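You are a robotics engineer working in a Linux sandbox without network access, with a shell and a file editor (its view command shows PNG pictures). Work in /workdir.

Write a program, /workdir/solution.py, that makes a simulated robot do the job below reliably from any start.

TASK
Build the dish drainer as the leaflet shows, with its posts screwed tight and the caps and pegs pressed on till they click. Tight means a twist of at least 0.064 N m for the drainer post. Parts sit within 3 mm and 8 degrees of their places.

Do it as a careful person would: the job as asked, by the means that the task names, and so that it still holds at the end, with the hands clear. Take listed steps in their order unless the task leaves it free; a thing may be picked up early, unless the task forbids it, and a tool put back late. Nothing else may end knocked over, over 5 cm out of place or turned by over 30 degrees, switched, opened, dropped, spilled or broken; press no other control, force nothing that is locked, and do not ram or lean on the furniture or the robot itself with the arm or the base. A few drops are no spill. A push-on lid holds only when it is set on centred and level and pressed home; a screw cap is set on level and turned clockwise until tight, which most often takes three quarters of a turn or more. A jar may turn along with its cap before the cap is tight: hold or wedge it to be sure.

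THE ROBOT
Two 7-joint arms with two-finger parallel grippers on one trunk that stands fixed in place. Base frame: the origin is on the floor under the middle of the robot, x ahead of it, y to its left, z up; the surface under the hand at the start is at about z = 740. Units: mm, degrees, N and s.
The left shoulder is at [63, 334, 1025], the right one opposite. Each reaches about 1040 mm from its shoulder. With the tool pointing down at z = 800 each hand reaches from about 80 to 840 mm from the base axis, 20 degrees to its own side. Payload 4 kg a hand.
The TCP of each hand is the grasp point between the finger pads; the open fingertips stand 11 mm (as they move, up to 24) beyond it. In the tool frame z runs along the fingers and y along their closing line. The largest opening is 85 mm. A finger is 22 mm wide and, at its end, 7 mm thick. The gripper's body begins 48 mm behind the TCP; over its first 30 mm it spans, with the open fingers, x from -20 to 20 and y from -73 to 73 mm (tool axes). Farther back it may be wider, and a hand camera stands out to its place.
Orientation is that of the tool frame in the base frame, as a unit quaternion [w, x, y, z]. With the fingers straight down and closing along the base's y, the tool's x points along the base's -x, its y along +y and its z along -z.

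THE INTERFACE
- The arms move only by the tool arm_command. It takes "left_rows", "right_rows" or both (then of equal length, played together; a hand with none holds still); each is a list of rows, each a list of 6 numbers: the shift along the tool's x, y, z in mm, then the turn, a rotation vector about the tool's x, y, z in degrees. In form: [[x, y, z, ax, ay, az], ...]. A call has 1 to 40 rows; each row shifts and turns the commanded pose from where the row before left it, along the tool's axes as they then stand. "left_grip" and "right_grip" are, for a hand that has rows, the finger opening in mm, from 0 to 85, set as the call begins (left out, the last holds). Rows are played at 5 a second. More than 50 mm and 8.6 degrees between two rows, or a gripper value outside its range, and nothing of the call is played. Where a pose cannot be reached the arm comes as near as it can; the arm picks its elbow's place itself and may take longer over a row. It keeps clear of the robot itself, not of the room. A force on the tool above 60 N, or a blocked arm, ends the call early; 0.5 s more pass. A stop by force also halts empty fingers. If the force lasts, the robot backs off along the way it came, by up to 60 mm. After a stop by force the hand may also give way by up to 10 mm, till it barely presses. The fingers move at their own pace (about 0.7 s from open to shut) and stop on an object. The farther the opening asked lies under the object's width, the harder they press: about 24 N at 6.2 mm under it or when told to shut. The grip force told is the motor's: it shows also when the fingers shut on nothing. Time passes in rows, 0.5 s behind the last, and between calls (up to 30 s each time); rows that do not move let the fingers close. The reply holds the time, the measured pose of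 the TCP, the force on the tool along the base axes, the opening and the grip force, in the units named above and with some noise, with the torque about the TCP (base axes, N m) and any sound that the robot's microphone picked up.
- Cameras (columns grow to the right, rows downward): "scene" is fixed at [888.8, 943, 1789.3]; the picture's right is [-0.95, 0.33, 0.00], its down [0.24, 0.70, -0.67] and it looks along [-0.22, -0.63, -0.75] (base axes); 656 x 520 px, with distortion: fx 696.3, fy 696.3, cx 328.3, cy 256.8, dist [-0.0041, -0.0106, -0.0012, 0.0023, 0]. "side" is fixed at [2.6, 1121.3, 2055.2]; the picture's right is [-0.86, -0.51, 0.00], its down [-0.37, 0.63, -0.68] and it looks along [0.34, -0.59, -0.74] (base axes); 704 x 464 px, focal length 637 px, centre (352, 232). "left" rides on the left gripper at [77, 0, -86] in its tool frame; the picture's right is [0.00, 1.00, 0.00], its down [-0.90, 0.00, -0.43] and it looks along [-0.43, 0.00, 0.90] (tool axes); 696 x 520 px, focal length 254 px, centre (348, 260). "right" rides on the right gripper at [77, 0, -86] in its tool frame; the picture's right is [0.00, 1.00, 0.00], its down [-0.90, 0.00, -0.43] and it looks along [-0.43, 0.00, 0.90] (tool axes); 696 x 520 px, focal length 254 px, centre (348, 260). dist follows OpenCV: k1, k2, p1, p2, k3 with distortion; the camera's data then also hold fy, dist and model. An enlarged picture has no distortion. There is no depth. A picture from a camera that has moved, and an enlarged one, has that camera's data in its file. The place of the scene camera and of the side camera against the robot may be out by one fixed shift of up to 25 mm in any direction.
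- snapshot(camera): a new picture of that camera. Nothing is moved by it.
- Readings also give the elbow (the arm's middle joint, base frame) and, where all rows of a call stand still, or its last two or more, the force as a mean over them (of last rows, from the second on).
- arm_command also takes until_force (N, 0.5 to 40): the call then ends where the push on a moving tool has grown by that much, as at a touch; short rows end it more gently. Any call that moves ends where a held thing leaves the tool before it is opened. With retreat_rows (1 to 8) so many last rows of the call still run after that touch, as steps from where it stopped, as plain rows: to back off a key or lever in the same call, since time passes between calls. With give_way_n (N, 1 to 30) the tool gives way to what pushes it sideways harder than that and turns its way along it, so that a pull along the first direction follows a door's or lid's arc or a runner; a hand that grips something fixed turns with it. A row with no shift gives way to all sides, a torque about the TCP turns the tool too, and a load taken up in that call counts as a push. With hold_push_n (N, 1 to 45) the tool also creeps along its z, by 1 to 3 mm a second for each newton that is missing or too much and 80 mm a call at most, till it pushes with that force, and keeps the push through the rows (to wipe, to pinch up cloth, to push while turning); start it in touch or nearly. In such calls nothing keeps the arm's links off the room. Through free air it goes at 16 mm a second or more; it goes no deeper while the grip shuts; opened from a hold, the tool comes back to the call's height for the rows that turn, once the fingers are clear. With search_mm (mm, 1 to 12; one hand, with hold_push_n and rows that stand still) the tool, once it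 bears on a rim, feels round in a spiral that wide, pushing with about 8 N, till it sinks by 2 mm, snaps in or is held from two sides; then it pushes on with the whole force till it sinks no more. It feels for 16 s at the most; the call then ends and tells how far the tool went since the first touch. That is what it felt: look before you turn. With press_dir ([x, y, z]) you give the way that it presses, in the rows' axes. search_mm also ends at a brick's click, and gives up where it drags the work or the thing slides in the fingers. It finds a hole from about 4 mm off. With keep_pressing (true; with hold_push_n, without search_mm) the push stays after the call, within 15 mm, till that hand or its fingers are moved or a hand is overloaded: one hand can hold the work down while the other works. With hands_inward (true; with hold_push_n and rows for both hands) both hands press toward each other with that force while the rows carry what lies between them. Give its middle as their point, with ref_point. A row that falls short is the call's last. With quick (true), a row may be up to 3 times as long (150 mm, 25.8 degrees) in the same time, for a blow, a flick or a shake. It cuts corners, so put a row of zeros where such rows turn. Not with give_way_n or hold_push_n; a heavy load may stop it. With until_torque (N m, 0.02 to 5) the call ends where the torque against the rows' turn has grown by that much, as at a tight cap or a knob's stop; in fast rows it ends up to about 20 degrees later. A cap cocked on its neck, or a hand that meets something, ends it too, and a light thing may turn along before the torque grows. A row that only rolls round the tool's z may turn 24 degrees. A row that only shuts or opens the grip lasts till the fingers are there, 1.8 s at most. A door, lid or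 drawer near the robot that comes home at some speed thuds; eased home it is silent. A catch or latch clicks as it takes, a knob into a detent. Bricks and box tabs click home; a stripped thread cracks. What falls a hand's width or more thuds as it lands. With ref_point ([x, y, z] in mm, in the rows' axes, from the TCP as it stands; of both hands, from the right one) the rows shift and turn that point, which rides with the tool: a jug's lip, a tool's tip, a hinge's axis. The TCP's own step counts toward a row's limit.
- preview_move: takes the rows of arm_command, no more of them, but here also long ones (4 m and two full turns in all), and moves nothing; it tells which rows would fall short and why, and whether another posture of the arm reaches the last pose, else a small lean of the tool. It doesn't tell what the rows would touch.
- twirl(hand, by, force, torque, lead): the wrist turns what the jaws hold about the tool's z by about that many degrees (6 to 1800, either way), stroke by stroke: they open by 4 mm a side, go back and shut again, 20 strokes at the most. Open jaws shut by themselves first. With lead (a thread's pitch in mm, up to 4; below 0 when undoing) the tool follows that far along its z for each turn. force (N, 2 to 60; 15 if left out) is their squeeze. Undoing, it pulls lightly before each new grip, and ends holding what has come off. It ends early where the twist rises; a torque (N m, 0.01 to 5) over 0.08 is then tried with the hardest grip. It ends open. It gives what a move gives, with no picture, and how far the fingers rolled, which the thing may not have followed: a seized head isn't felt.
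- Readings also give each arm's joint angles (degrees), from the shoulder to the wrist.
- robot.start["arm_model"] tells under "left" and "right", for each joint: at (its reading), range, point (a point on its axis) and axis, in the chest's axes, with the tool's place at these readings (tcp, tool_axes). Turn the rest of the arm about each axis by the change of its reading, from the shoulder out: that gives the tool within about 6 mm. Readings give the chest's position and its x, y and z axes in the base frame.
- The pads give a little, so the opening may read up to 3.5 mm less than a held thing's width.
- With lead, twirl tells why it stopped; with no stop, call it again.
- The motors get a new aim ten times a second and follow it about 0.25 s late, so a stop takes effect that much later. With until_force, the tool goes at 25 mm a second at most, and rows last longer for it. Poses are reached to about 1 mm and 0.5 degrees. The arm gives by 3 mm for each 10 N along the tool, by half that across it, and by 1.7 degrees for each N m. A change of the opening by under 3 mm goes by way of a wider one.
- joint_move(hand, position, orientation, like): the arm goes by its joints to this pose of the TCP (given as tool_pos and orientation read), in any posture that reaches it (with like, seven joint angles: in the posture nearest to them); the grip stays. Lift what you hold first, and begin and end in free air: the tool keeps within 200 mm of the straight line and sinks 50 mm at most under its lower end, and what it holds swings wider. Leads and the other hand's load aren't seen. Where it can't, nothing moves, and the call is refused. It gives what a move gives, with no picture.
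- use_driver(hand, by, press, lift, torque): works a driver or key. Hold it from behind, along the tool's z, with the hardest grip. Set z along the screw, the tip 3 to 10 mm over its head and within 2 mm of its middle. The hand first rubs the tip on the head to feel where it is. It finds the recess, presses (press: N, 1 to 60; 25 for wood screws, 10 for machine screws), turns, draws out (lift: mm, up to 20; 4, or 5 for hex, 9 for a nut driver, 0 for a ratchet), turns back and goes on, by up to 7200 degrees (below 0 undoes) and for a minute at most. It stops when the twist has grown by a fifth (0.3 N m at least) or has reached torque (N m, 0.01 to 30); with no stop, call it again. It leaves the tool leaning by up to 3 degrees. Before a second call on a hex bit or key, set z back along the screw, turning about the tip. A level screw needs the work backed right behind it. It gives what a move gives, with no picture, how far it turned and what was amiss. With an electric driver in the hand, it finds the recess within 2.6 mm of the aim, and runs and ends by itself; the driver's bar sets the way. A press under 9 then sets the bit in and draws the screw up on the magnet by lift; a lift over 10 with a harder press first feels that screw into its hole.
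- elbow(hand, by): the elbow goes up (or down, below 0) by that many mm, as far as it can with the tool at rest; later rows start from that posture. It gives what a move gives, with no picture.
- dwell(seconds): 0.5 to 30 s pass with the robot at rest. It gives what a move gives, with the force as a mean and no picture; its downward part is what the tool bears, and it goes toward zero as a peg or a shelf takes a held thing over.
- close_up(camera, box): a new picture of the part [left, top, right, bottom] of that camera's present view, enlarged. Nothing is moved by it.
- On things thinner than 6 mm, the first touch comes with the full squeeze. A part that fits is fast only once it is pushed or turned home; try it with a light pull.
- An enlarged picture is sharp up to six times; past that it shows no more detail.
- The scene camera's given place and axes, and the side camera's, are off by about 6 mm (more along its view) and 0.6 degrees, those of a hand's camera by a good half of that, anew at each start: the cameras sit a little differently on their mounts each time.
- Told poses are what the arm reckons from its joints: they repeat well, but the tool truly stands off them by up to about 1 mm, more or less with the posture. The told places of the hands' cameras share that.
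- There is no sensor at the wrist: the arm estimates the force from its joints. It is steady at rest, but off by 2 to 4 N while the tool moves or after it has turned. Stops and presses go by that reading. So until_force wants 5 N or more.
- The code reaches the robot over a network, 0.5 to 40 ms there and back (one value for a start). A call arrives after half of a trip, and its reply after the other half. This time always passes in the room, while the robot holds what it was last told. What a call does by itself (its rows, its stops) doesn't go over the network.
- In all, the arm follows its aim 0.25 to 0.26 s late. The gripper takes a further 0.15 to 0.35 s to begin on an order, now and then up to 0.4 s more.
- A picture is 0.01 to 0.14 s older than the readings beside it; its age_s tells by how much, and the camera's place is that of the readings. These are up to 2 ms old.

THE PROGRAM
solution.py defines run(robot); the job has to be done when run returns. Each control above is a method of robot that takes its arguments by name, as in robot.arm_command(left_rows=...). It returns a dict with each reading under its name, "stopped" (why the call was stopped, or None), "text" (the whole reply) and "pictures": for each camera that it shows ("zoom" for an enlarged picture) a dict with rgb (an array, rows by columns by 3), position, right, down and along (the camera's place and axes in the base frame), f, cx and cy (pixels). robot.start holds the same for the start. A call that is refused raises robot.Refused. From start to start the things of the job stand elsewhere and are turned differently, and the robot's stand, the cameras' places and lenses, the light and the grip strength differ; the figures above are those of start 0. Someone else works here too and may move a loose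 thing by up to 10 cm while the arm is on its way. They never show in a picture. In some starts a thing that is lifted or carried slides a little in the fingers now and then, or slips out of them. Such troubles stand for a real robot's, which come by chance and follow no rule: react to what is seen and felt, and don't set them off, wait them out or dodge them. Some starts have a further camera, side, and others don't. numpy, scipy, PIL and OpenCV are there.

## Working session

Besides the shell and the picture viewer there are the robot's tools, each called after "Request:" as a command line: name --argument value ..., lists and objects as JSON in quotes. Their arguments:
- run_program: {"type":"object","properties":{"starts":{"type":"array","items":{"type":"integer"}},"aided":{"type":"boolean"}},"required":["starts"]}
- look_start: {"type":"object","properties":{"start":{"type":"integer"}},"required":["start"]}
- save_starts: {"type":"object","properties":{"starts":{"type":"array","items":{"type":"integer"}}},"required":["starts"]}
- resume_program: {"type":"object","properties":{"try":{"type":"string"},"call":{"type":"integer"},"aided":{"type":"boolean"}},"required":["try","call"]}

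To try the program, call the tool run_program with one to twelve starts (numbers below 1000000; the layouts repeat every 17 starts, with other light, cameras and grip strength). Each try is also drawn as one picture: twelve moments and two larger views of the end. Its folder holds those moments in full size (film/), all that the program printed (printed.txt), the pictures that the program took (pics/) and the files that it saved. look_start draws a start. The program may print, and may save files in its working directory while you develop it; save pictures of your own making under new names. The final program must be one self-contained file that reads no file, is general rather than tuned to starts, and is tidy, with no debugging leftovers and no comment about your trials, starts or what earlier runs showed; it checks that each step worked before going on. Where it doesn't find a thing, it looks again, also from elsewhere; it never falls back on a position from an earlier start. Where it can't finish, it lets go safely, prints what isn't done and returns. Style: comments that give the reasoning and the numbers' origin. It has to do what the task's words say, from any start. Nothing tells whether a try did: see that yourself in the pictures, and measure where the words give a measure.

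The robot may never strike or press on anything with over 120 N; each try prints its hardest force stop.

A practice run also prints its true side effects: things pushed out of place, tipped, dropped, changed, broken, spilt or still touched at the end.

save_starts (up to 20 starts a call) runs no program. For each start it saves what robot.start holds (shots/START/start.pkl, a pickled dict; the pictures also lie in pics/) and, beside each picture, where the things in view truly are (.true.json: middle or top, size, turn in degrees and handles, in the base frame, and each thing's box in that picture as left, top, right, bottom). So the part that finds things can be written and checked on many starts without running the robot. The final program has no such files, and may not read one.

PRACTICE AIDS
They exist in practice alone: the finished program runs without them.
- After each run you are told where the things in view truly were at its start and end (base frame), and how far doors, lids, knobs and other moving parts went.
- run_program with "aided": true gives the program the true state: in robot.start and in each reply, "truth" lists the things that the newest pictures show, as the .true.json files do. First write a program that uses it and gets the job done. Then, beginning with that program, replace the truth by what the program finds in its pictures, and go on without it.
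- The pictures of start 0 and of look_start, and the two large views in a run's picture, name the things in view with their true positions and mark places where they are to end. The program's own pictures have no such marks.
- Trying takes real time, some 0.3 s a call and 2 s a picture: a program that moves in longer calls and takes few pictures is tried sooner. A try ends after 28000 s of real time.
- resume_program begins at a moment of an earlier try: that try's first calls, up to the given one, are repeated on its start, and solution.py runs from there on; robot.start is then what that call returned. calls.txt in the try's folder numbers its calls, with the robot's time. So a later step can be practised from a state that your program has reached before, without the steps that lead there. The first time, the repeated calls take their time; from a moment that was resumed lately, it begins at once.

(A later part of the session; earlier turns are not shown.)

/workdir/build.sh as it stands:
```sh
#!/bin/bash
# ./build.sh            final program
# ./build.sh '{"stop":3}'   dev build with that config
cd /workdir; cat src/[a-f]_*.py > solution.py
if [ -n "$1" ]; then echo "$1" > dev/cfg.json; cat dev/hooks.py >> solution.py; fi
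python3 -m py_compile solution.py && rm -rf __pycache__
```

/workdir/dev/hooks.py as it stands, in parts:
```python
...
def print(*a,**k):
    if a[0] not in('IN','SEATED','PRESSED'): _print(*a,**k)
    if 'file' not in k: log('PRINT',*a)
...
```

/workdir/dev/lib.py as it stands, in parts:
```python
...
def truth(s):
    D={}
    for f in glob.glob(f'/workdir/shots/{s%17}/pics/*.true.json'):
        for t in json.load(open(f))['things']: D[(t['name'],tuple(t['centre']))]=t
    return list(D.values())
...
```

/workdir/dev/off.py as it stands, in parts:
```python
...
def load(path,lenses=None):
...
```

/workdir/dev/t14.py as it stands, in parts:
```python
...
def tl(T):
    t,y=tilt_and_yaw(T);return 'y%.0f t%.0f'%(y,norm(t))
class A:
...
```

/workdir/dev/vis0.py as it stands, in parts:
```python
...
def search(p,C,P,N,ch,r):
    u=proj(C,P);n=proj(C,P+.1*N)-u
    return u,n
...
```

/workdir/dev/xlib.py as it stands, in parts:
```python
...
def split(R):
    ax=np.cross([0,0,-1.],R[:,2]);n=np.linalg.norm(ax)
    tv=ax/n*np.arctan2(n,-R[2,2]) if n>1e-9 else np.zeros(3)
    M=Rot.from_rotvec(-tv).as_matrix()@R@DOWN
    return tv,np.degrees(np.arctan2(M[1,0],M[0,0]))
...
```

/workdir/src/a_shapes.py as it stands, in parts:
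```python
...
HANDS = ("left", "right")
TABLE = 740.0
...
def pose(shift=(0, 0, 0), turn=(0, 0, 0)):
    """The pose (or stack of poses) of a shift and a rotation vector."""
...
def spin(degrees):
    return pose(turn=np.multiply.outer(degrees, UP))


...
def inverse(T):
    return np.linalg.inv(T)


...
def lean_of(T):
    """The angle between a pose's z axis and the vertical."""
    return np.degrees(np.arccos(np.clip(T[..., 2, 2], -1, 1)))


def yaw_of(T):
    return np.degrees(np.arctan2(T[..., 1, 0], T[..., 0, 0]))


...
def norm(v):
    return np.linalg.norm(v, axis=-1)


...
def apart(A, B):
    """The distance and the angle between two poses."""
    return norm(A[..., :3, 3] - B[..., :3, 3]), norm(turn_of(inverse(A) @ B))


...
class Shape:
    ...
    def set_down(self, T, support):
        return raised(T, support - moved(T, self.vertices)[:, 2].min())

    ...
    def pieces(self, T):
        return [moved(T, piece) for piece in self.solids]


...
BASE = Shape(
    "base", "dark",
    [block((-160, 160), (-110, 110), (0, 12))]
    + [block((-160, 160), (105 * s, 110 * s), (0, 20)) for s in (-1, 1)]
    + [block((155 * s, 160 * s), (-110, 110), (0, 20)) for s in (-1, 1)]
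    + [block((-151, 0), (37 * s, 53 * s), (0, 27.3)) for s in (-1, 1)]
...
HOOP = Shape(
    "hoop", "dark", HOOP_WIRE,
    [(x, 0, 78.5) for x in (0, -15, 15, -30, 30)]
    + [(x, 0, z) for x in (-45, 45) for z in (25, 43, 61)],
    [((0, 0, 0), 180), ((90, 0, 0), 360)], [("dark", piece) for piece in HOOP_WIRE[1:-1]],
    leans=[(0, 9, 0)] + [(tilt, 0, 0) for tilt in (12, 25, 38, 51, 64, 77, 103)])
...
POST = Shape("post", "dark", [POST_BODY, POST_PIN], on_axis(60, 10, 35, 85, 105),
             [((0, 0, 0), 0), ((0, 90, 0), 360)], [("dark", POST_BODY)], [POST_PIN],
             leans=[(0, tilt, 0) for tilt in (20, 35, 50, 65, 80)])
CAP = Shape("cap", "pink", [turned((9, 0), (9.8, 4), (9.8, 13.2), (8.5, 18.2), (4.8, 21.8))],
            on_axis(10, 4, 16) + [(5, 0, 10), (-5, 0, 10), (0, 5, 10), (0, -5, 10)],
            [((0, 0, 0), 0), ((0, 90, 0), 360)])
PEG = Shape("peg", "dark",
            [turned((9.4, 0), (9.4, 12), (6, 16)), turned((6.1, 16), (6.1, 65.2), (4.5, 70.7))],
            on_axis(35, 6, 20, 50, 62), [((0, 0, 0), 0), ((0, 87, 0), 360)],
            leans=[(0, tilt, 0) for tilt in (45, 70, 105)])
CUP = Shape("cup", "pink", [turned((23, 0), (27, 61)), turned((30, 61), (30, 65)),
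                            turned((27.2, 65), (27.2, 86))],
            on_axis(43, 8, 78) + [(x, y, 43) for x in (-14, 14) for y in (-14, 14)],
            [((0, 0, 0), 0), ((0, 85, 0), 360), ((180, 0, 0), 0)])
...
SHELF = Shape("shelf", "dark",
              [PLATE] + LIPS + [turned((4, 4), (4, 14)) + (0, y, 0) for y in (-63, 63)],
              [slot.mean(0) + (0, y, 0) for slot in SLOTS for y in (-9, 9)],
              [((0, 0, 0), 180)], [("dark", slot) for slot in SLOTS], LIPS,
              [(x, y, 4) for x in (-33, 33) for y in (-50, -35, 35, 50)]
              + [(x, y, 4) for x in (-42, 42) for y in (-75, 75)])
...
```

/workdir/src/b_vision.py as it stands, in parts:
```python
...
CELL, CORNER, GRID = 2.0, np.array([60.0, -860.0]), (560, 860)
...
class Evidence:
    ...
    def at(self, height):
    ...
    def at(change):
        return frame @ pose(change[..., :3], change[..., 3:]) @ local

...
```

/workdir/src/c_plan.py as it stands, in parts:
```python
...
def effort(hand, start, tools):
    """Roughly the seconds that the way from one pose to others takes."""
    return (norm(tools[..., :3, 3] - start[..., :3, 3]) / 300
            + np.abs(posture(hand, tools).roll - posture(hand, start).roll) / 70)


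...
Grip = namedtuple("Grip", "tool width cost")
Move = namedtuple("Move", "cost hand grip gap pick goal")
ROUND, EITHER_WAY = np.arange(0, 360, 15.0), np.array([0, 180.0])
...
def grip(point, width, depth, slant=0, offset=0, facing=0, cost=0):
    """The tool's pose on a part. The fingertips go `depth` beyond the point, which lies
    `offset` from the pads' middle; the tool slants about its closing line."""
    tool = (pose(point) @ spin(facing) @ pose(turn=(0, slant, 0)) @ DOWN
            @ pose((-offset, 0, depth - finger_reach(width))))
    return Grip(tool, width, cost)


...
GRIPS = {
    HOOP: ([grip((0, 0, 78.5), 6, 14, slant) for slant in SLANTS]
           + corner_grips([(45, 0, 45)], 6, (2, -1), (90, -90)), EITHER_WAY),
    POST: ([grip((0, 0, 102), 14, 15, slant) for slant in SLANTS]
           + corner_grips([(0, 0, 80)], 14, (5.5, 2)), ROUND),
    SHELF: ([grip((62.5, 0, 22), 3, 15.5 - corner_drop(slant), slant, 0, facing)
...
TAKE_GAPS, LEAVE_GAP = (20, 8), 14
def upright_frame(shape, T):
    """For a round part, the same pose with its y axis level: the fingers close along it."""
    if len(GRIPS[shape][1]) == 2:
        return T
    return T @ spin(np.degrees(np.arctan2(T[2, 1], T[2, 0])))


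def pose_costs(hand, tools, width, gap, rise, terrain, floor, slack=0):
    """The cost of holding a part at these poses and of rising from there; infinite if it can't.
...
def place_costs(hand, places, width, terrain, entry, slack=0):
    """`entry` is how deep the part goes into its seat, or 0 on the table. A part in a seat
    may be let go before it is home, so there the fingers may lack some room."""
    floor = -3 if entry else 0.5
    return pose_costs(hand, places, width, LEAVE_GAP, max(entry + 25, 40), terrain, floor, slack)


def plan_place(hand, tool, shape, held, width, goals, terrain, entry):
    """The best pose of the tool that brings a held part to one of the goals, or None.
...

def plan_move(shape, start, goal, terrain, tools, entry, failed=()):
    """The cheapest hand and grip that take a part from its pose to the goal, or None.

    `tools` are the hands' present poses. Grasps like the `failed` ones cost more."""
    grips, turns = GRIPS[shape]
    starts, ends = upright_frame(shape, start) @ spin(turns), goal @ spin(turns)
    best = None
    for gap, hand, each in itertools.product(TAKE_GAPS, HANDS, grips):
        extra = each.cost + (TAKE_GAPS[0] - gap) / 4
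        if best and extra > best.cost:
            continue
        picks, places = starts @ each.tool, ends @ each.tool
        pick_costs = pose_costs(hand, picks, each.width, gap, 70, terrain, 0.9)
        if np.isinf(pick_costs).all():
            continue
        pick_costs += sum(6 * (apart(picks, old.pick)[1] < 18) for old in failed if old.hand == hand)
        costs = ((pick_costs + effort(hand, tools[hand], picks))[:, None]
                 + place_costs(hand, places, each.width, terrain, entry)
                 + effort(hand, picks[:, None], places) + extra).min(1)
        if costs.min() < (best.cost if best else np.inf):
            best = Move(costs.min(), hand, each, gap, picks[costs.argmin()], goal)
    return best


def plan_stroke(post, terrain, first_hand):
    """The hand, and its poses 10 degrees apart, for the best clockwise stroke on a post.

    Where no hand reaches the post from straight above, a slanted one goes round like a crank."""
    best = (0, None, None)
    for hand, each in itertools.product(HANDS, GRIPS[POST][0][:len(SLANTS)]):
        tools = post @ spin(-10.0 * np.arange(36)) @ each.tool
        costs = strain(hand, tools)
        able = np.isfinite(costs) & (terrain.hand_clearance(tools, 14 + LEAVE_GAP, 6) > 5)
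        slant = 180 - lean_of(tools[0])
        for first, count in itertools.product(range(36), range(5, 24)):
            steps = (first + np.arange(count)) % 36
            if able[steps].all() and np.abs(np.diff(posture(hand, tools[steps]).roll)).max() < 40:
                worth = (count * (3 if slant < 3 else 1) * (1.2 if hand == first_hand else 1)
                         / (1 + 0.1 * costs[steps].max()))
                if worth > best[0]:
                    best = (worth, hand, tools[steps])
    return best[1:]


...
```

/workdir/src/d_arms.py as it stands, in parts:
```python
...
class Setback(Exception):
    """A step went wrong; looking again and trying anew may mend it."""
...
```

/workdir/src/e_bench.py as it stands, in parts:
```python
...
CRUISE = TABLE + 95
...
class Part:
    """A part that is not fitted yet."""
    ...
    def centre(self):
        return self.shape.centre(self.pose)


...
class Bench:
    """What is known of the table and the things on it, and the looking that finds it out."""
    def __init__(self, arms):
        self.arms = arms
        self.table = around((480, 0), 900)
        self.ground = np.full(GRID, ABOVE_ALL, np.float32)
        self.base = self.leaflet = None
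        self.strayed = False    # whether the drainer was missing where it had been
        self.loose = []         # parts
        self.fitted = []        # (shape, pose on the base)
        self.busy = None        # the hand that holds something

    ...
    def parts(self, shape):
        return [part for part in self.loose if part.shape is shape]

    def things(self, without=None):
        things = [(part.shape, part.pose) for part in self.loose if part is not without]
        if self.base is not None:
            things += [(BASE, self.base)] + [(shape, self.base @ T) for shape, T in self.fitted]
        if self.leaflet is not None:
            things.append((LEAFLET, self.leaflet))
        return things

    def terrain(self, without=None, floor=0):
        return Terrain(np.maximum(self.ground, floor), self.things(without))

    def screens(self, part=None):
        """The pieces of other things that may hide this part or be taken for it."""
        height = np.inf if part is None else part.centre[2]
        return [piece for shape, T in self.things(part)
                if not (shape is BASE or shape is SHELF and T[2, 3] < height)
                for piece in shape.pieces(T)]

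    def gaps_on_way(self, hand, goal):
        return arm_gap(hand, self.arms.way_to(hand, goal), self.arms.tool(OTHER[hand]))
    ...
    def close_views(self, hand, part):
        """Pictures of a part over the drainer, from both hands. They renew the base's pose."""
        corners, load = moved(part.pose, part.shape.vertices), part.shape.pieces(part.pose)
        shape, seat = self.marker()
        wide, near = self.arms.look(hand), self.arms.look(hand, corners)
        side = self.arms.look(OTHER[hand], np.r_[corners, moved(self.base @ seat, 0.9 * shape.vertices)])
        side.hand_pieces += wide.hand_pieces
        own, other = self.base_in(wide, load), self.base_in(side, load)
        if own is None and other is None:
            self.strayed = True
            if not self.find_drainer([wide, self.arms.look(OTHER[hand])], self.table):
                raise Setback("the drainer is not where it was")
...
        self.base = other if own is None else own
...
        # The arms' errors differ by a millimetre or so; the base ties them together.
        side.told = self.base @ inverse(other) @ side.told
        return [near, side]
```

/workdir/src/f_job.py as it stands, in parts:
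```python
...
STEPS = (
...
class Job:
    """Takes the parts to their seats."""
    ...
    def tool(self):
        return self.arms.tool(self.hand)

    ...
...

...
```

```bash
            return [near]
        self.base = other if own is None else own
        if other is None:
            return [near]
        # The arms' errors differ by a millimetre or so; the base ties them together.
        side.told = self.base @ inverse(other) @ side.told
        return [near, side]
E
cat > src/f_job.py <<'E'


# ---------------------------------------------------------------------------- the job

# seats:   poses on the base
# entry:   how far above its seat a part first meets the drainer
# entered: a part that is lower than this has found its holes or pins
# force:   what pushes it home; it is less than makes it slide in the fingers
Step = namedtuple("Step", "shape seats entry entered force")
STEPS = (
    Step(HOOP, [pose((x, 0, 12)) @ spin(90) for x, _, _ in HOLES[::2]], 15.3, 11, 12),
    Step(POST, [pose((x, y, 18)) for x, y, _ in STUDS], 8.5, 5.8, 8),
    Step(SHELF, [SHELF_SEAT], 18, 12, 5),
    Step(CAP, [SHELF_SEAT @ pose((x, y, 4)) for x in (49, -49) for y in (-88, 88)], 14, 10, 20),
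    Step(PEG, [SHELF_SEAT @ pose((0, y, 4)) for y in (-63, 63)], 10, 6.5, 20),
    Step(CUP, [SHELF_SEAT @ pose((0, 0, -58))], 62, 50, 5),
)
CLICKING = (CAP, PEG)
# A third over the 0.064 N m asked for; above 0.08, twirl also tries it with its hardest grip.
TIGHT = 0.085
# The stud's thread has a pitch of 1 mm and takes three turns. Strokes give it half a turn more,
# or a whole one where twirl cannot finish the work.
PITCH, WINDING, CRANKING = 1, 1250, 1500
TRIES = 6


class Job:
    """Takes the parts to their seats."""

    def __init__(self, robot):
        self.arms = Arms(robot)
        self.bench = Bench(self.arms)
        self.hand, self.part = HANDS[0], None       # the hand and the part in work
        self.held = self.width = None               # its pose in the tool frame, and its width
        self.clicks = 0                             # the count of clicks before it went on

    @property
    def tool(self):
        return self.arms.tool(self.hand)

    @property
    def clicked(self):
        return self.arms.clicks > self.clicks

    def miss(self, seat, T):
        """How far a part at this pose is from its seat: sideways, upward, and in its lean."""
        offset = inverse(self.bench.base @ seat) @ T
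        return norm(offset[:2, 3]), offset[2, 3], lean_of(offset)

    def sits(self, seat, T, height=4):
        """Whether a part is in its seat. The seat allows it less play than this, and a part
        that has missed it stands on a rim, 8 mm or more too high."""
        aside, above, lean = self.miss(seat, T)
        return aside < 4 and above < height and lean < 7

    # -- choosing

    def choose(self, shape, goal):
        """Picks the next part and has a fresh look at it: one that is at the goal already,
        else one that has given no trouble, stands upright and is near."""
        def trouble(part):
            distance = norm(part.pose[:3, 3] - goal[:3, 3])
            return distance > 30, part.tries, lean_of(part.pose) > 10, distance

        bench, parts = self.bench, self.bench.parts(shape)
        self.part = (bench.locate(min(parts, key=trouble)) if parts
                     else bench.seek(shape, bench.look_round()))
        if self.part is None:
            raise Setback(f"no {shape.name} was found")
        self.part.tries += 1

    def free_places(self, rests):
        """Poses for the part on the bare table with room all round, those between the arms first."""
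        shape = self.part.shape
        bare = (self.bench.terrain(self.part).heights <= TABLE) & (self.bench.table > 0)
        room = CELL * cv2.distanceTransform(bare.astype(np.uint8), cv2.DIST_L2, 5) - shape.radius
        spots = CORNER + CELL * np.moveaxis(np.indices(GRID), 0, -1)
        costs = np.where(room > 12, norm(spots - (450, 0)) - 4 * np.minimum(room, 55), np.inf)
        places = []
        for _ in range(6):
            if np.isfinite(costs.min()):
                spot = spots.reshape(-1, 2)[costs.argmin()]
                costs[around(spot, 130) > 0] = np.inf
                places += [pose((*spot, TABLE)) @ spin(yaw) @ pose(shape.centre(rest) * (-1, -1, 0)) @ rest
                           for rest, period in rests for yaw in range(0, max(period, 1), 60)]
        return places

    def stable_places(self):
        """A hoop has to lie, as it can't stand on its own."""
        shape = self.part.shape
        return self.free_places(shape.rests[1:] if shape is HOOP else shape.rests[:2])

    def plan(self, goal, entry):
        """A move to the goal, or else to a place on the table from which there is one."""
        part = self.part
        planned = functools.partial(plan_move, part.shape, terrain=self.bench.terrain(part),
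                                    tools={hand: self.arms.tool(hand) for hand in HANDS},
                                    failed=part.failed)
        move = planned(part.pose, goal, entry=entry)
        if move:
            return move
        if planned(part.pose, part.pose, entry=1):
            for place in self.stable_places():
                move = planned(part.pose, place, entry=0)
                if move and planned(place, goal, entry=entry):
                    return move
        raise Setback(f"no grip takes the {part.shape.name} to its place")

    # -- taking and carrying

    def take(self, move):
        arms, bench, part, shape = self.arms, self.bench, self.part, self.part.shape
        self.hand = hand = move.hand
        held, opening = inverse(move.pick) @ part.pose, min(move.grip.width + move.gap, 85)
        tips = moved(move.pick, gripper_points(round(opening))[0])[:, 2].min()
        rise = moved(part.pose, shape.vertices)[:, 2].max() + 15 - tips
        part.failed.append(move)
        bench.move(hand, raised(move.pick, rise), opening)

        # A last look, in case the part has been moved while the hand was on its way.
        view = arms.look(hand, moved(part.pose, shape.vertices))
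        found = fit(shape, part.pose, [view], (1.5, 1.5, 0.3, 0.3, 0.3, 1), known=bench.screens(part))
        if found.seen > 10:
            if found.agreement < 0.45 or apart(found.pose, part.pose)[0] > 4:
                raise Setback(f"the {shape.name} is not where it was")
            part.pose = found.pose
        pick = part.pose @ inverse(held)
        arms.settle(hand, raised(pick, rise), 1)
        arms.lower(hand, rise, SLOW)
        if self.tool[2, 3] - pick[2, 3] > 4:
            raise Setback(f"the fingers met something above the {shape.name}")

        # The fingers centre the part along their closing line, and only along that.
        self.held, self.width = inverse(self.tool) @ part.pose, move.grip.width
        self.held[1, 3] -= (inverse(self.tool) @ pick)[1, 3]
        bench.busy = hand
        arms.set_fingers(hand, 0)
        self.check_hold()
        part.failed.pop()
        # The rack's holes are 15 mm deep; the part is drawn out slowly so that it doesn't jam.
        arms.follow(hand, [raised(self.tool, 24)], SLOW)
        self.check_hold()

    def check_hold(self):
        """The pads give by up to 3.5 mm; empty fingers read under 0.8 mm."""
        self.part.pose = self.tool @ self.held
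        if not max(self.width - 4.5, 0.8) < self.arms.opening(self.hand) < self.width + 3:
            raise Setback(f"the {self.part.shape.name} is not in the fingers")

    def carry(self, goals, entry, height):
        """Brings the held part to this height over the nearest goal that it can be set on."""
        bench, part = self.bench, self.part
        place = plan_place(self.hand, self.tool, part.shape, self.held, self.width, goals,
                           bench.terrain(part), entry) if goals else None
        if place is None:
            raise Setback(f"held like this, the {part.shape.name} does not get to its place")
        place = raised(place, height)
        distance, angle = apart(self.tool, place)
        if distance > 30 or angle > 20:
            bench.move(self.hand, place, load=moved(self.held, shape_points(part.shape)), without=part)
        else:
            self.arms.settle(self.hand, place)
        self.check_hold()

    def look_at_held(self):
        """Measures how the part sits in the fingers, and where the drainer is."""
        part, shape = self.part, self.part.shape
        self.check_hold()
        views, known = self.bench.close_views(self.hand, part), self.bench.screens(part)
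        # A cap's outline hardly shows how it is turned; the grasp tells that better.
        turns = np.array([1.5, 2.5, 1]) * (0.3 if shape is CAP else 1)
        found = fit(shape, part.pose, views, (2, 0.5, 1.5, *turns), self.tool, known)
        if found.agreement < 0.75:
            # It may have slid: down, or round the line between the pads.
            pads = self.tool @ pose((0, 0, finger_reach(self.width) - 12))
            guesses = [raised(pads @ pose(turn=(0, swing, 0)) @ inverse(pads) @ part.pose, -drop)
                       for swing in ((0,) if shape is CAP else (0, 12, -12, 30, -30))
                       for drop in (0, 8, 16)]
            slid = max((fit(shape, guess, views, (4, 0.8, 4, *2 * turns), self.tool, known)
                        for guess in guesses), key=merit)
            if slid.agreement > found.agreement + 0.15:
                found = slid
        if found.agreement > 0.45:
            part.pose, self.held = found.pose, inverse(self.tool) @ found.pose

    def let_go(self):
        self.part.pose = self.tool @ self.held
        self.arms.set_fingers(self.hand, self.width + LEAVE_GAP)
        self.bench.busy = None
        self.arms.rise(self.hand, 45)

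    def put_down(self, places):
        self.carry(places, 0, 20)
        self.arms.lower(self.hand, 21)
        self.let_go()

    # -- fitting

    def hover(self, step, seat):
        goal = self.bench.base @ seat
        self.carry([goal], step.entry, step.entry + 25)
        self.bench.post_watcher(self.hand, self.part, step.shape.centre(raised(goal, step.entry)))

    def insert(self, step, seat):
        """Lowers the held part into its seat and presses it down."""
        arms, hand = self.arms, self.hand

        def height():
            return self.miss(seat, self.tool @ self.held)[1]

        self.hover(step, seat)
        for _ in range(6):
            self.look_at_held()
            aside, _, lean = self.miss(seat, self.part.pose)
            if aside > 5 or lean > 5:
                self.hover(step, seat)
                continue
            self.carry([self.bench.base @ seat], step.entry, step.entry + 6)
            self.clicks = arms.clicks
            arms.lower(hand, height() + 1)
            if height() > step.entered:
                arms.press(hand, 8, 2, search_mm=4)
            if height() < step.entered:
                if not self.clicked:
                    arms.press(hand, step.force, 2)
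                # The pins leave no room beside them, so only a part with a long way to slide in
                # the fingers could seem to have entered without having done so.
                if step.shape in (HOOP, POST, SHELF):
                    self.look_at_held()
                self.check_hold()
                if self.clicked or self.sits(seat, self.part.pose, step.entered):
                    return
            arms.rise(hand, step.entry + 25 - height())
        raise Setback(f"the {step.shape.name} does not enter its seat")

    def bring(self, step, seat):
        """Takes the part to its seat, if need be by way of a place where it is gripped anew."""
        goal = self.bench.base @ seat
        for _ in range(3):
            move = self.plan(goal, step.entry)
            self.take(move)
            if move.goal is goal:
                self.insert(step, seat)
                self.let_go()
                return
            self.put_down([move.goal])
            if not self.bench.examine(self.part):
                break
        raise Setback(f"the {step.shape.name} did not stay as it was set down")

    def press_home(self, shape, seat):
        """Presses a part that sits on its pin with the shut fingertips, harder if it doesn't click."""
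        arms, bench = self.arms, self.bench
        top, terrain = shape.vertices[:, 2].max(), bench.terrain(self.part)
        for slant, hand in itertools.product(SLANTS, (self.hand, OTHER[self.hand])):
            touch = inverse(grip((0, 0, top), 0, 0, slant).tool)
            place = plan_place(hand, arms.tool(hand), shape, touch, 0, [bench.base @ seat], terrain, 1)
            if place is not None:
                self.hand = hand
                bench.move(hand, raised(place, 22), 0)
                arms.settle(hand, raised(place, 18))
                arms.lower(hand, 20)
                for force in (30, 45):
                    if not self.clicked:
                        arms.press(hand, force, 2)
                arms.rise(hand, 45)
                arms.set_fingers(hand, 40)
                return
        raise Setback(f"no hand can press on the {shape.name}")

    def wind(self, stroke, angle, squeezed, pace):
        """Turns the post by at least this angle, stroke by stroke. Once it is tight the pads
        slide on it, so the squeeze limits the twist."""
        arms, hand = self.arms, self.hand
        turning = raised(stroke, -np.arange(len(stroke)) * 10 / 360 * PITCH)
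        for count in range(int(np.ceil(angle / 10 / (len(stroke) - 1)))):
            if count:
                arms.follow(hand, stroke[::-1], pace, rest=1)
            arms.settle(hand, stroke[0], 1.2)
            try:
                arms.set_fingers(hand, squeezed)
                if not 9.5 < arms.opening(hand) < 17:
                    raise Setback("the post is not between the fingers")
                arms.follow(hand, self.tool @ inverse(stroke[0]) @ turning, pace)
            finally:
                arms.set_fingers(hand, 14 + LEAVE_GAP)

    def screw(self, seat):
        """Turns the post on its stud clockwise; tells whether the wrist felt it get tight."""
        arms, post = self.arms, self.part
        post.pose = pose((*post.pose[:2, 3], TABLE + seat[2, 3]))
        hand, stroke = plan_stroke(post.pose, self.bench.terrain(post), self.hand)
        if hand is None:
            raise Setback("no hand can turn the post")
        self.hand, upright = hand, lean_of(stroke[0]) > 177
        self.bench.move(hand, raised(stroke[0], 45), 14 + LEAVE_GAP)
        if arms.lower(hand, 42, SLOW):
            raise Setback("the fingers met something above the post")
        if upright:
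            # twirl's strokes are short and slow, so it only does the end.
            self.wind(stroke, WINDING, 9, BRISK)
            third = len(stroke) // 3
            arms.follow(hand, stroke[:third:-1], BRISK, rest=1)
            arms.settle(hand, stroke[third + 1], 1)
            for _ in range(3):
                arms.call("twirl", hand=hand, by=720, force=20, torque=TIGHT, lead=PITCH)
                if "rose to the torque" in arms.now["text"]:
                    break
            else:
                raise Setback("the post does not get tight")
        else:
            self.wind(stroke, CRANKING, 0, STEADY)
        arms.rise(hand, 45)
        return upright

    def confirm(self, seat, height):
        """Checks that the part is in its seat: from where the hands are, else from closer by."""
        bench, part = self.bench, self.part
        views = bench.close_views(self.hand, part)
        part.pose = bench.base @ seat
        found = fit(part.shape, part.pose, views, (2, 2, 3, 2, 2, 2), known=bench.screens(part))
        if not (found.agreement > 0.6 and self.sits(seat, found.pose, height)
                or bench.examine(part) and self.sits(seat, part.pose, height)):
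            raise Setback(f"the {part.shape.name} is not home in its seat")

    def install(self, step, seat):
        """One try at filling a seat."""
        bench, shape = self.bench, step.shape
        self.choose(shape, bench.base @ seat)
        # After a setback the part may be in its seat already. A post may have been turned and
        # must stay there; a cap or peg that has not clicked is taken off and set on anew.
        if not self.sits(seat, self.part.pose, step.entered) or shape in CLICKING and not self.clicked:
            self.bring(step, seat)
        if shape in CLICKING:
            if not self.clicked:
                self.press_home(shape, seat)
            if not self.clicked:
                raise Setback(f"the {shape.name} does not click")
        elif shape is POST and not self.screw(seat):
            # With no twist to go by, the height has to tell: a loose post stands 3 mm higher.
            self.confirm(seat, 1.8)
        else:
            self.confirm(seat, 4)
        bench.loose.remove(self.part)
        bench.fitted.append((shape, seat))
        self.part, self.clicks = None, self.arms.clicks

    def check_clicks(self):
        """If a cap or peg was heard to come off later on, all are pressed once more."""
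        clicking = [(shape, seat) for shape, seat in self.bench.fitted if shape in CLICKING]
        for shape, seat in clicking:
            self.clicks = self.arms.clicks
            if self.clicks < len(clicking):
                self.press_home(shape, seat)
        if self.arms.clicks < len(clicking):
            raise Setback("a cap or peg has come loose")

    # -- setbacks

    def set_aside(self):
        """Frees the hand. What it holds is set down as it lies best, else as it is held,
        and at the worst right where it is."""
        arms, part = self.arms, self.part
        as_held = [(part.shape.set_down(self.tool @ self.held, 0), 360)]
        for places in self.stable_places(), self.free_places(as_held):
            with contextlib.suppress(Setback):
                self.check_hold()
                self.put_down(places)
            if not self.bench.busy:
                return
        if arms.opening(self.hand) > 0.8:
            arms.lower(self.hand, self.tool[2, 3] - TABLE, SLOW)
        self.let_go()
        part.pose = part.shape.set_down(part.pose, min(self.bench.ground[cell_of(part.centre)], BOARD))

    def recover(self):
        """Puts things in order after a setback, and finds out where they are now."""
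        if self.bench.busy:
            self.set_aside()
        if self.bench.strayed:
            self.bench.seek_drainer()
        part, self.part = self.part, None
        if part is not None:
            self.bench.locate(part)

    def persist(self, action):
        """Tries an action anew after each setback; tells whether it was done."""
        for _ in range(TRIES):
            try:
                self.recover()
                action()
                return True
            except Setback as setback:
                print(f"Setback: {setback}.")
        return False

    def withdraw(self):
        for hand in HANDS:
            self.bench.move(hand, PARKED[hand])

    def build(self):
        """Does the tasks in their order, and returns the names of those that are left."""
        tasks = [("finding the parts", self.bench.survey)]
        tasks += [(f"{step.shape.name} {number}", functools.partial(self.install, step, seat))
                  for step in STEPS for number, seat in enumerate(step.seats, 1)]
        tasks += [("making sure of the clicks", self.check_clicks)]
        while tasks and self.persist(tasks[0][1]):
            tasks.pop(0)
        if not self.persist(self.withdraw):
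            tasks.append(("getting the hands clear", self.withdraw))
        return [name for name, _ in tasks]


def run(robot):
    left = Job(robot).build()
    print("Not done: " + ", ".join(left) + "." if left else "The dish drainer is built.")
E
python3 - <<'E'
def sub(path, pairs):
    s=open(path).read()
    for a,b in pairs:
        assert s.count(a)==1,(path,a,s.count(a))
        s=s.replace(a,b)
    open(path,'w').write(s)
sub('/workdir/src/d_arms.py',[
('''    def travel(self''','''    def way_to(self, hand, goal):
        return way_between(hand, self.tool(hand), goal, self.now[hand + "_joint angles"][6])

    def travel(self'''),
('''            way = way_between(hand, self.tool(hand), goal, self.now[hand + "_joint angles"][6])
''','''            way = self.way_to(hand, goal)
''')])
sub('/workdir/src/b_vision.py',[
('''def outline(shape''','''def is_sure(found):
    """For a fit of the base. One that is off by one hole misses two of the ten holes and half of
    the tray's outline, and so stays under 0.7."""
    return found.agreement > 0.72 and found.count > 60


def outline(shape''')])
E
./build.sh && python3 -m pyflakes solution.py 2>&1 | head; awk 'length>100' solution.py | wc -l
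```

```text
python3.13: No module named pyflakes
17
```

```bash
cd /workdir && python3 - <<'E'
def sub(path, pairs):
    s=open(path).read()
    for a,b in pairs:
        assert s.count(a)==1,(path,a,s.count(a))
        s=s.replace(a,b)
    open(path,'w').write(s)
s=open('src/c_plan.py').read()
a=s.index('def plan_move(');b=s.index('def plan_stroke(')
s=s[:a]+'''def grasps(shape, start, terrain, failed=()):
    """The ways to take a part at this pose, those by the surest grips first.

    Each holds the tool's poses round the part, and their costs: more for poses like `failed` ones."""
    grips, turns = GRIPS[shape]
    starts = upright_frame(shape, start) @ spin(turns)
    options = [(each.cost + (TAKE_GAPS[0] - gap) / 4, each, gap) for each in grips for gap in TAKE_GAPS]
    for (least, each, gap), hand in itertools.product(sorted(options, key=lambda o: o[0]), HANDS):
        picks = starts @ each.tool
        costs = least + pose_costs(hand, picks, each.width, gap, 70, terrain, 0.9)
        if np.isfinite(costs.min()):
            costs += sum(6 * (apart(picks, old.pick)[1] < 18) for old in failed if old.hand == hand)
            yield Grasp(least, hand, each, gap, starts, costs)


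def plan_move(shape, options, goal, terrain, tools, entry):
    """The cheapest of these grasps that also sets the part on the goal, or None.

    `tools` are the hands' present poses."""
    best = None
    for least, hand, each, gap, starts, costs in options:
        if best and least > best.cost:
            break
        picks, places = starts @ each.tool, goal @ spin(GRIPS[shape][1]) @ each.tool
        onward = place_costs(hand, places, each.width, terrain, entry) + effort(hand, picks[:, None], places)
        costs = costs + effort(hand, tools[hand], picks) + onward.min(1)
        if costs.min() < (best.cost if best else np.inf):
            best = Move(costs.min(), hand, each, gap, picks[costs.argmin()], goal)
    return best


'''+s[b:]
s=s.replace('''Move = namedtuple(''','''Grasp = namedtuple("Grasp", "least hand grip gap starts costs")
Move = namedtuple(''')
open('src/c_plan.py','w').write(s)
s=open('src/f_job.py').read()
a=s.index('        part = self.part\n        planned');b=s.index('        raise Setback(f"no grip takes')
s=s[:a]+'''        part, shape, terrain = self.part, self.part.shape, self.bench.terrain(self.part)
        tools = {hand: self.arms.tool(hand) for hand in HANDS}
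        first, again = itertools.tee(grasps(shape, part.pose, terrain, part.failed))
        move = plan_move(shape, first, goal, terrain, tools, entry)
        if move:
            return move
        options = list(again)
        for place in self.stable_places():
            move = plan_move(shape, options, place, terrain, tools, 0)
            if move and plan_move(shape, grasps(shape, place, terrain), goal, terrain, tools, entry):
                return move
'''+s[b:]
s=s.replace('no grip takes the {part.shape.name}','no grip takes the {shape.name}')
open('src/f_job.py','w').write(s)
sub('src/f_job.py',[
('''                # The pins leave no room beside them, so only a part with a long way to slide in
                # the fingers could seem to have entered without having done so.
''','''                # It may have slid in the fingers instead. A click rules that out, and so does
                # the cup's long way down; the other parts are looked at.
'''),
('''        if upright:
            # twirl's''','''        self.bench.strayed = True
        if upright:
            # twirl's'''),
])
sub('src/e_bench.py',[
('''        """The pieces of other things that may hide this part or be taken for it."""
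        height = np.inf if part is None else part.centre[2]
        return [piece for shape, T in self.things(part)
                if not (shape is BASE or shape is SHELF and T[2, 3] < height)
                for piece in shape.pieces(T)]
''','''        """The pieces of other things that may hide this part or be taken for it.

        Parts show well on the light base and shelf, and may fall on them. Only a search with
        no guess has to keep off the slots of the shelf, while that lies on the table."""
        return [piece for shape, T in self.things(part) for piece in shape.pieces(T)
                if shape not in (BASE, SHELF) or shape is SHELF and not part and T[2, 3] < CRUISE]
'''),
('''# whether the drainer was missing where it had been''','''# whether the drainer may be elsewhere by now'''),
('''        if own is None and other is None:
            self.strayed = True
''','''        self.strayed = own is None and other is None
        if self.strayed:
'''),
])
E
./build.sh; ls dev; grep -l "truth(" dev/*.py; python3 - <<'E'
import json,glob
for f in sorted(glob.glob('/workdir/shots/16/pics/*scene*.true.json')):
    for t in json.load(open(f))['things']: print({k:v for k,v in t.items() if k!='box'})
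E
```

```text
cfg.json
e1.py
e2.py
e3.py
e4.py
e5.py
e6.py
g1.py
g2.py
g3.py
g4.py
g5.py
g6.py
hooks.py
lg.py
lib.py
mont.py
off.py
reach.py
show.py
t1.py
t10.py
t11.py
t12.py
t13.py
t14.py
t15.py
t16.py
t17.py
t18.py
t19.py
t2.py
t20.py
t21.py
t22.py
t23.py
t3.py
t4.py
t5.py
t6.py
t7.py
t8.py
t9.py
vis0.py
xlib.py
dev/lib.py
dev/off.py
dev/t1.py
dev/t10.py
dev/t11.py
dev/t12.py
dev/t14.py
dev/t15.py
dev/t2.py
dev/t4.py
dev/t5.py
dev/t6.py
{'name': 'drainer base', 'centre': [535.0, -20.0, 753.0], 'size': [320.0, 220.0, 27.0], 'yaw': -90.0, 'tilt': 0, 'foot_top_z': [740.0, 767.0]}
{'name': 'plate hoop', 'centre': [505.0, 374.0, 789.0], 'size': [6.0, 97.0, 82.0], 'yaw': -90.0, 'tilt': 0, 'foot_top_z': [748.0, 830.0]}
{'name': 'plate hoop', 'centre': [505.0, 332.0, 789.0], 'size': [6.0, 97.0, 82.0], 'yaw': -90.0, 'tilt': 0, 'foot_top_z': [748.0, 830.0]}
{'name': 'plate hoop', 'centre': [505.0, 290.0, 789.0], 'size': [6.0, 97.0, 82.0], 'yaw': -90.0, 'tilt': 0, 'foot_top_z': [748.0, 830.0]}
{'name': 'plate hoop', 'centre': [505.0, 248.0, 789.0], 'size': [6.0, 97.0, 82.0], 'yaw': -90.0, 'tilt': 0, 'foot_top_z': [748.0, 830.0]}
{'name': 'plate hoop', 'centre': [505.0, 206.0, 789.0], 'size': [6.0, 97.0, 82.0], 'yaw': -90.0, 'tilt': 0, 'foot_top_z': [748.0, 830.0]}
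{'name': 'drainer shelf', 'centre': [500.0, -320.0, 767.0], 'size': [128.0, 206.0, 22.0], 'yaw': -98.0, 'tilt': 0, 'foot_top_z': [756.0, 778.0]}
{'name': 'cutlery cup', 'centre': [778.0, -449.0, 783.0], 'size': [59.0, 59.0, 86.0], 'yaw': 123.0, 'tilt': 0, 'foot_top_z': [740.0, 826.0]}
{'name': 'drainer post', 'centre': [625.0, 373.0, 812.0], 'size': [14.0, 14.0, 128.0], 'yaw': -90.0, 'tilt': 0, 'foot_top_z': [748.0, 876.0]}
{'name': 'ball cap', 'centre': [461.0, 155.0, 749.0], 'size': [18.0, 18.0, 22.0], 'yaw': -3.0, 'tilt': 89, 'foot_top_z': [740.0, 758.0]}
{'name': 'drainer post', 'centre': [625.0, 318.0, 812.0], 'size': [14.0, 14.0, 128.0], 'yaw': -90.0, 'tilt': 0, 'foot_top_z': [748.0, 876.0]}
{'name': 'ball cap', 'centre': [335.0, 225.0, 749.0], 'size': [18.0, 18.0, 22.0], 'yaw': 90.0, 'tilt': 89, 'foot_top_z': [740.0, 758.0]}
{'name': 'drainer post', 'centre': [625.0, 263.0, 812.0], 'size': [14.0, 14.0, 128.0], 'yaw': -90.0, 'tilt': 0, 'foot_top_z': [748.0, 876.0]}
{'name': 'ball cap', 'centre': [395.0, 99.0, 751.0], 'size': [18.0, 18.0, 22.0], 'yaw': 148.0, 'tilt': 0, 'foot_top_z': [740.0, 761.0]}
{'name': 'drainer post', 'centre': [625.0, 208.0, 812.0], 'size': [14.0, 14.0, 128.0], 'yaw': -90.0, 'tilt': 0, 'foot_top_z': [748.0, 876.0]}
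{'name': 'ball cap', 'centre': [357.0, -5.0, 751.0], 'size': [18.0, 18.0, 22.0], 'yaw': -158.0, 'tilt': 0, 'foot_top_z': [740.0, 761.0]}
```

```bash
cd /workdir && cut -c1-250 dev/t14.py | head -50; echo; cut -c1-250 dev/t15.py | head -40
```

```text
exec(open('/workdir/dev/lib.py').read())
def tl(T):
    t,y=tilt_and_yaw(T);return 'y%.0f t%.0f'%(y,norm(t))
class A:
    def tool(s,h): return pose((350,450*SIDE[h],1020))@spin(180)@DOWN
for s in map(int,sys.argv[1:]):
    S=pickle.load(open(f'tmp/bench{s}.pkl','rb'));b=Bench(None);b.table,b.ground,b.base,b.leaflet=S['table'],S['ground'],S['base'],S['leaflet']
    b.loose=[Part(SH[n],T) for n,T in S['loose'] if n in('peg','shelf','cup')]
    for t in truth(s):
        c=np.array(t['centre'])
        for sh in (HOOP,POST,CAP):
            if sh.name in t['name']:
                R=spin(t['yaw']+(90 if sh is HOOP else 0))@pose(turn=(0,t['tilt'] if t['tilt']>45 else 0,0))
                T=pose(c)@R@pose(-sh.middle);T=sh.set_down(T,740 if moved(T,sh.vertices)[:,2].min()<744 else 748);b.loose.append(Part(sh,T))
    j=Job.__new__(Job);j.arms=A();j.bench=b;print('== start',s)
    for step in STEPS:
        out=[]
        for seat in step.seats:
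            goal=b.base@seat;part=min([p for p in b.loose if p.shape is step.shape],key=lambda e:norm(e.centre-goal[:3,3]));t=time.time()
            try:
                m=j.plan(part,goal);o='%s %.1f %s'%(m.hand[0],m.cost,tl(m.pick))+(' LYING' if lean_of(part.pose)>45 else '')
                if m.goal is not goal: o+=' RELAY%s l%.0f'%(m.goal[:2,3].round(),lean_of(m.goal))
                else: o+=' >'+tl(plan_place(m.hand,m.pick,part.shape,inverse(m.pick)@part.pose,m.grip.width,[goal],b.terrain(part),True))
            except Setback as e: o='FAIL %s l%.0f'%(part.centre.round(),lean_of(part.pose))
            if step.shape is POST:
                part.pose=goal;h,st=plan_stroke(goal,b.terrain(part),m.hand);o+=' S:%s %d %s'%(h[0],len(st),tl(st[0]))
            if time.time()-t>3: o+=' %.0fs'%(time.time()-t)
            out.append(o);b.loose.remove(part);b.fitted.append((step.shape,seat))
        print(' ',step.shape.name,' | '.join(out))

exec(open('/workdir/dev/t14.py').read().split("for s in map")[0])
for s in (4,7,14,16):
  for t in truth(s):
    if 'cap' in t['name'] and t['tilt']>45:
        S=pickle.load(open(f'tmp/bench{s}.pkl','rb'));b=Bench(None);b.table,b.ground,b.base,b.leaflet=S['table'],S['ground'],S['base'],S['leaflet']
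        b.loose=[Part(SH[n],T) for n,T in S['loose'] if n in('peg','cup')];b.fitted=[(st.shape,x) for st in STEPS[:3] for x in st.seats]
        j=Job.__new__(Job);j.arms=A();j.bench=b;print(s,t['centre'],t['yaw'],t['size']);out=[]
        for yaw in range(0,360,45) if s==16 else (0,):
            T=pose(t['centre'])@spin(yaw)@pose(turn=(0,90,0))@pose(-CAP.middle);T=CAP.set_down(T,740 if t['centre'][2]<754 else 748);part=Part(CAP,T);goal=b.base@STEPS[3].seats[2];t0=time.time()
            try:
                m=j.plan(part,goal);o='%s %.1f g%d w%d %s'%(m.hand[0],m.cost,m.gap,m.grip.width,tl(m.pick))
                if m.goal is not goal: o+=' RELAY l%.0f'%(lean_of(m.goal))
                else: o+=' >'+tl(plan_place(m.hand,m.pick,part.shape,inverse(m.pick)@part.pose,m.grip.width,[goal],b.terrain(part),True))
            except Setback as e: o='FAIL'
            out.append('%d: %s %.0fs'%(yaw,o,time.time()-t0))
        print('   ',' | '.join(out))
```

```bash
cd /workdir && sed -i 's/m=j.plan(part,goal);/j.part=part;m=j.plan(goal,step.entry);/; s/\[goal\],b.terrain(part),True))/[goal],b.terrain(part),step.entry))/' dev/t14.py && ls tmp/bench* | wc -l && (python3 dev/t14.py 0 1 2 3 4 5 6 7 8 > tmp/p1.txt 2>&1 & python3 dev/t14.py 9 10 11 12 13 14 15 16 > tmp/p2.txt 2>&1; wait); cat tmp/p1.txt tmp/p2.txt | grep -c . ; cat tmp/p1.txt tmp/p2.txt | python3 -c "
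import sys,re
for l in sys.stdin:
    l=l.rstrip()
    if l.startswith('==') or not l.startswith('  '): print(l);continue
    name=l.split()[0]
    items=[x.strip() for x in l.strip()[len(name):].split('|')]
    odd=[x for x in items if re.search(r'FAIL|RELAY|LYING|t[3-9]\d|\ds$|S:.*t[1-9]',x)]
    if odd: print('  ',name,' | '.join(odd))
"
```

```text
6
17
== start 0
   post l 5.1 y-165 t20 >y-176 t20 S:l 13 y-141 t30
   cap l 11.6 y39 t30 >y-71 t30
Traceback (most recent call last):
FileNotFoundError: [Errno 2] No such file or directory: 'tmp/bench1.pkl'
Traceback (most recent call last):
FileNotFoundError: [Errno 2] No such file or directory: 'tmp/bench9.pkl'
```

```bash
cd /workdir && cat > dev/t24.py <<'E'
exec(open('/workdir/dev/t14.py').read().split("for s in map")[0])
def bench_of(s):
    b=Bench(None);b.ground[:]=TABLE;xy=CORNER+CELL*np.moveaxis(np.indices(GRID),0,-1)
    b.table=((xy[...,0]>200)&(xy[...,0]<950)&(np.abs(xy[...,1])<650)).astype(np.uint8)
    for t in truth(s):
        c=np.array(t['centre'])
        if 'base' in t['name']: b.base=pose((*c[:2],740))@spin(t['yaw'])
        for sh in (HOOP,POST,CAP,SHELF,CUP):
            if sh.name in t['name']:
                R=spin(t['yaw']+(90 if sh is HOOP else 0))@pose(turn=(0,t['tilt'] if t['tilt']>45 else 0,0))
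                T=pose(c)@R@pose(-sh.middle);T=sh.set_down(T,t['foot_top_z'][0]);b.loose.append(Part(sh,T))
    return b
if __name__=='__main__' and sys.argv[0].endswith('t24.py'):
  for s in map(int,sys.argv[1:]):
    b=bench_of(s);j=Job.__new__(Job);j.arms=A();j.bench=b;print('== start',s,b.base[:2,3],yaw_of(b.base).round())
    for step in STEPS:
        out=[]
        for seat in step.seats:
            goal=b.base@seat;ps=b.parts(step.shape)
            if not ps:
                if step.shape is PEG:
                    b.loose.append(Part(PEG,pose((300,-520,740))));ps=b.parts(PEG)
                else: print('none',step.shape.name);continue
            part=min(ps,key=lambda e:(lean_of(e.pose)>10,norm(e.centre-goal[:3,3])));t=time.time()
            try:
                j.part=part;m=j.plan(goal,step.entry);o='%s %.1f %s'%(m.hand[0],m.cost,tl(m.pick))+(' LYING' if lean_of(part.pose)>45 else '')
                if m.goal is not goal: o+=' RELAY%s l%.0f'%(m.goal[:2,3].round(),lean_of(m.goal))
                else: o+=' >'+tl(plan_place(m.hand,m.pick,part.shape,inverse(m.pick)@part.pose,m.grip.width,[goal],b.terrain(part),step.entry))
            except Setback as e: o='FAIL %s l%.0f'%(part.centre.round(),lean_of(part.pose))
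            if step.shape is POST:
                part.pose=goal;h,st=plan_stroke(goal,b.terrain(part),m.hand);o+=' S:%s %d %s'%(h[0],len(st),tl(st[0]))
            if time.time()-t>4: o+=' %.0fs'%(time.time()-t)
            out.append(o);b.loose.remove(part);b.fitted.append((step.shape,seat))
        import re
        odd=[x for x in out if re.search(r'FAIL|RELAY|LYING|t[3-9]\d|\ds$|S:.*t[1-9]|S:. \d ',x)]
        if odd: print('  ',step.shape.name,' | '.join(odd))
E
python3 -c "
import pickle,glob,numpy as np
for f in sorted(glob.glob('/workdir/tmp/bench*.pkl')):
    B=pickle.load(open(f,'rb'))['base'];print(f,B[:2,3].round(),np.degrees(np.arctan2(B[1,0],B[0,0])).round())"
(python3 dev/t24.py 0 1 2 3 4 5 6 7 8 > tmp/p1.txt 2>&1 & python3 dev/t24.py 9 10 11 12 13 14 15 16 > tmp/p2.txt 2>&1; wait); cat tmp/p1.txt tmp/p2.txt
```

```text
/workdir/tmp/bench0.pkl [605.  -2.] -11.0
/workdir/tmp/bench10.pkl [ 614. -123.] -86.0
/workdir/tmp/bench14.pkl [ 497. -119.] -92.0
/workdir/tmp/bench16.pkl [534. -20.] -90.0
/workdir/tmp/bench4.pkl [397. -60.] 18.0
/workdir/tmp/bench7.pkl [402. 105.] -178.0
== start 0 [604.   0.] -11.0
   post l 5.1 y-165 t20 >y-176 t20 S:l 13 y-141 t30
== start 1 [ 516. -131.] -90.0
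== start 2 [452.  68.] -89.0
== start 3 [424. -56.] -90.0
   cap l 7.9 y142 t30 >y60 t30
== start 4 [397. -60.] 18.0
   cap l 13.0 y143 t20 LYING RELAY[401. 123.] l90
== start 5 [ 417. -124.] 87.0
== start 6 [439.  19.] -91.0
   cap l 8.1 y128 t30 >y29 t30 | l 17.7 y170 t49 LYING >y119 t40
== start 7 [402. 105.] -178.0
   cap l 11.2 y160 t0 LYING RELAY[453. -72.] l90
== start 8 [455. 115.] 179.0
== start 9 [435. -33.] -90.0
== start 10 [ 614. -123.] -86.0
   cap r 8.6 y-132 t30 >y-161 t30 | l 10.4 y158 t30 >y124 t30
== start 11 [524. -18.] -93.0
== start 12 [497.  39.] -91.0
== start 13 [500. -24.] -89.0
== start 14 [ 498. -119.] -92.0
   cap r 17.3 y179 t49 LYING >y88 t40
== start 15 [537.  40.] -89.0
== start 16 [535. -20.] -90.0
   cap r 17.0 y-93 t1 LYING RELAY[351.  -9.] l90 | l 16.9 y-90 t49 LYING >y120 t40
```

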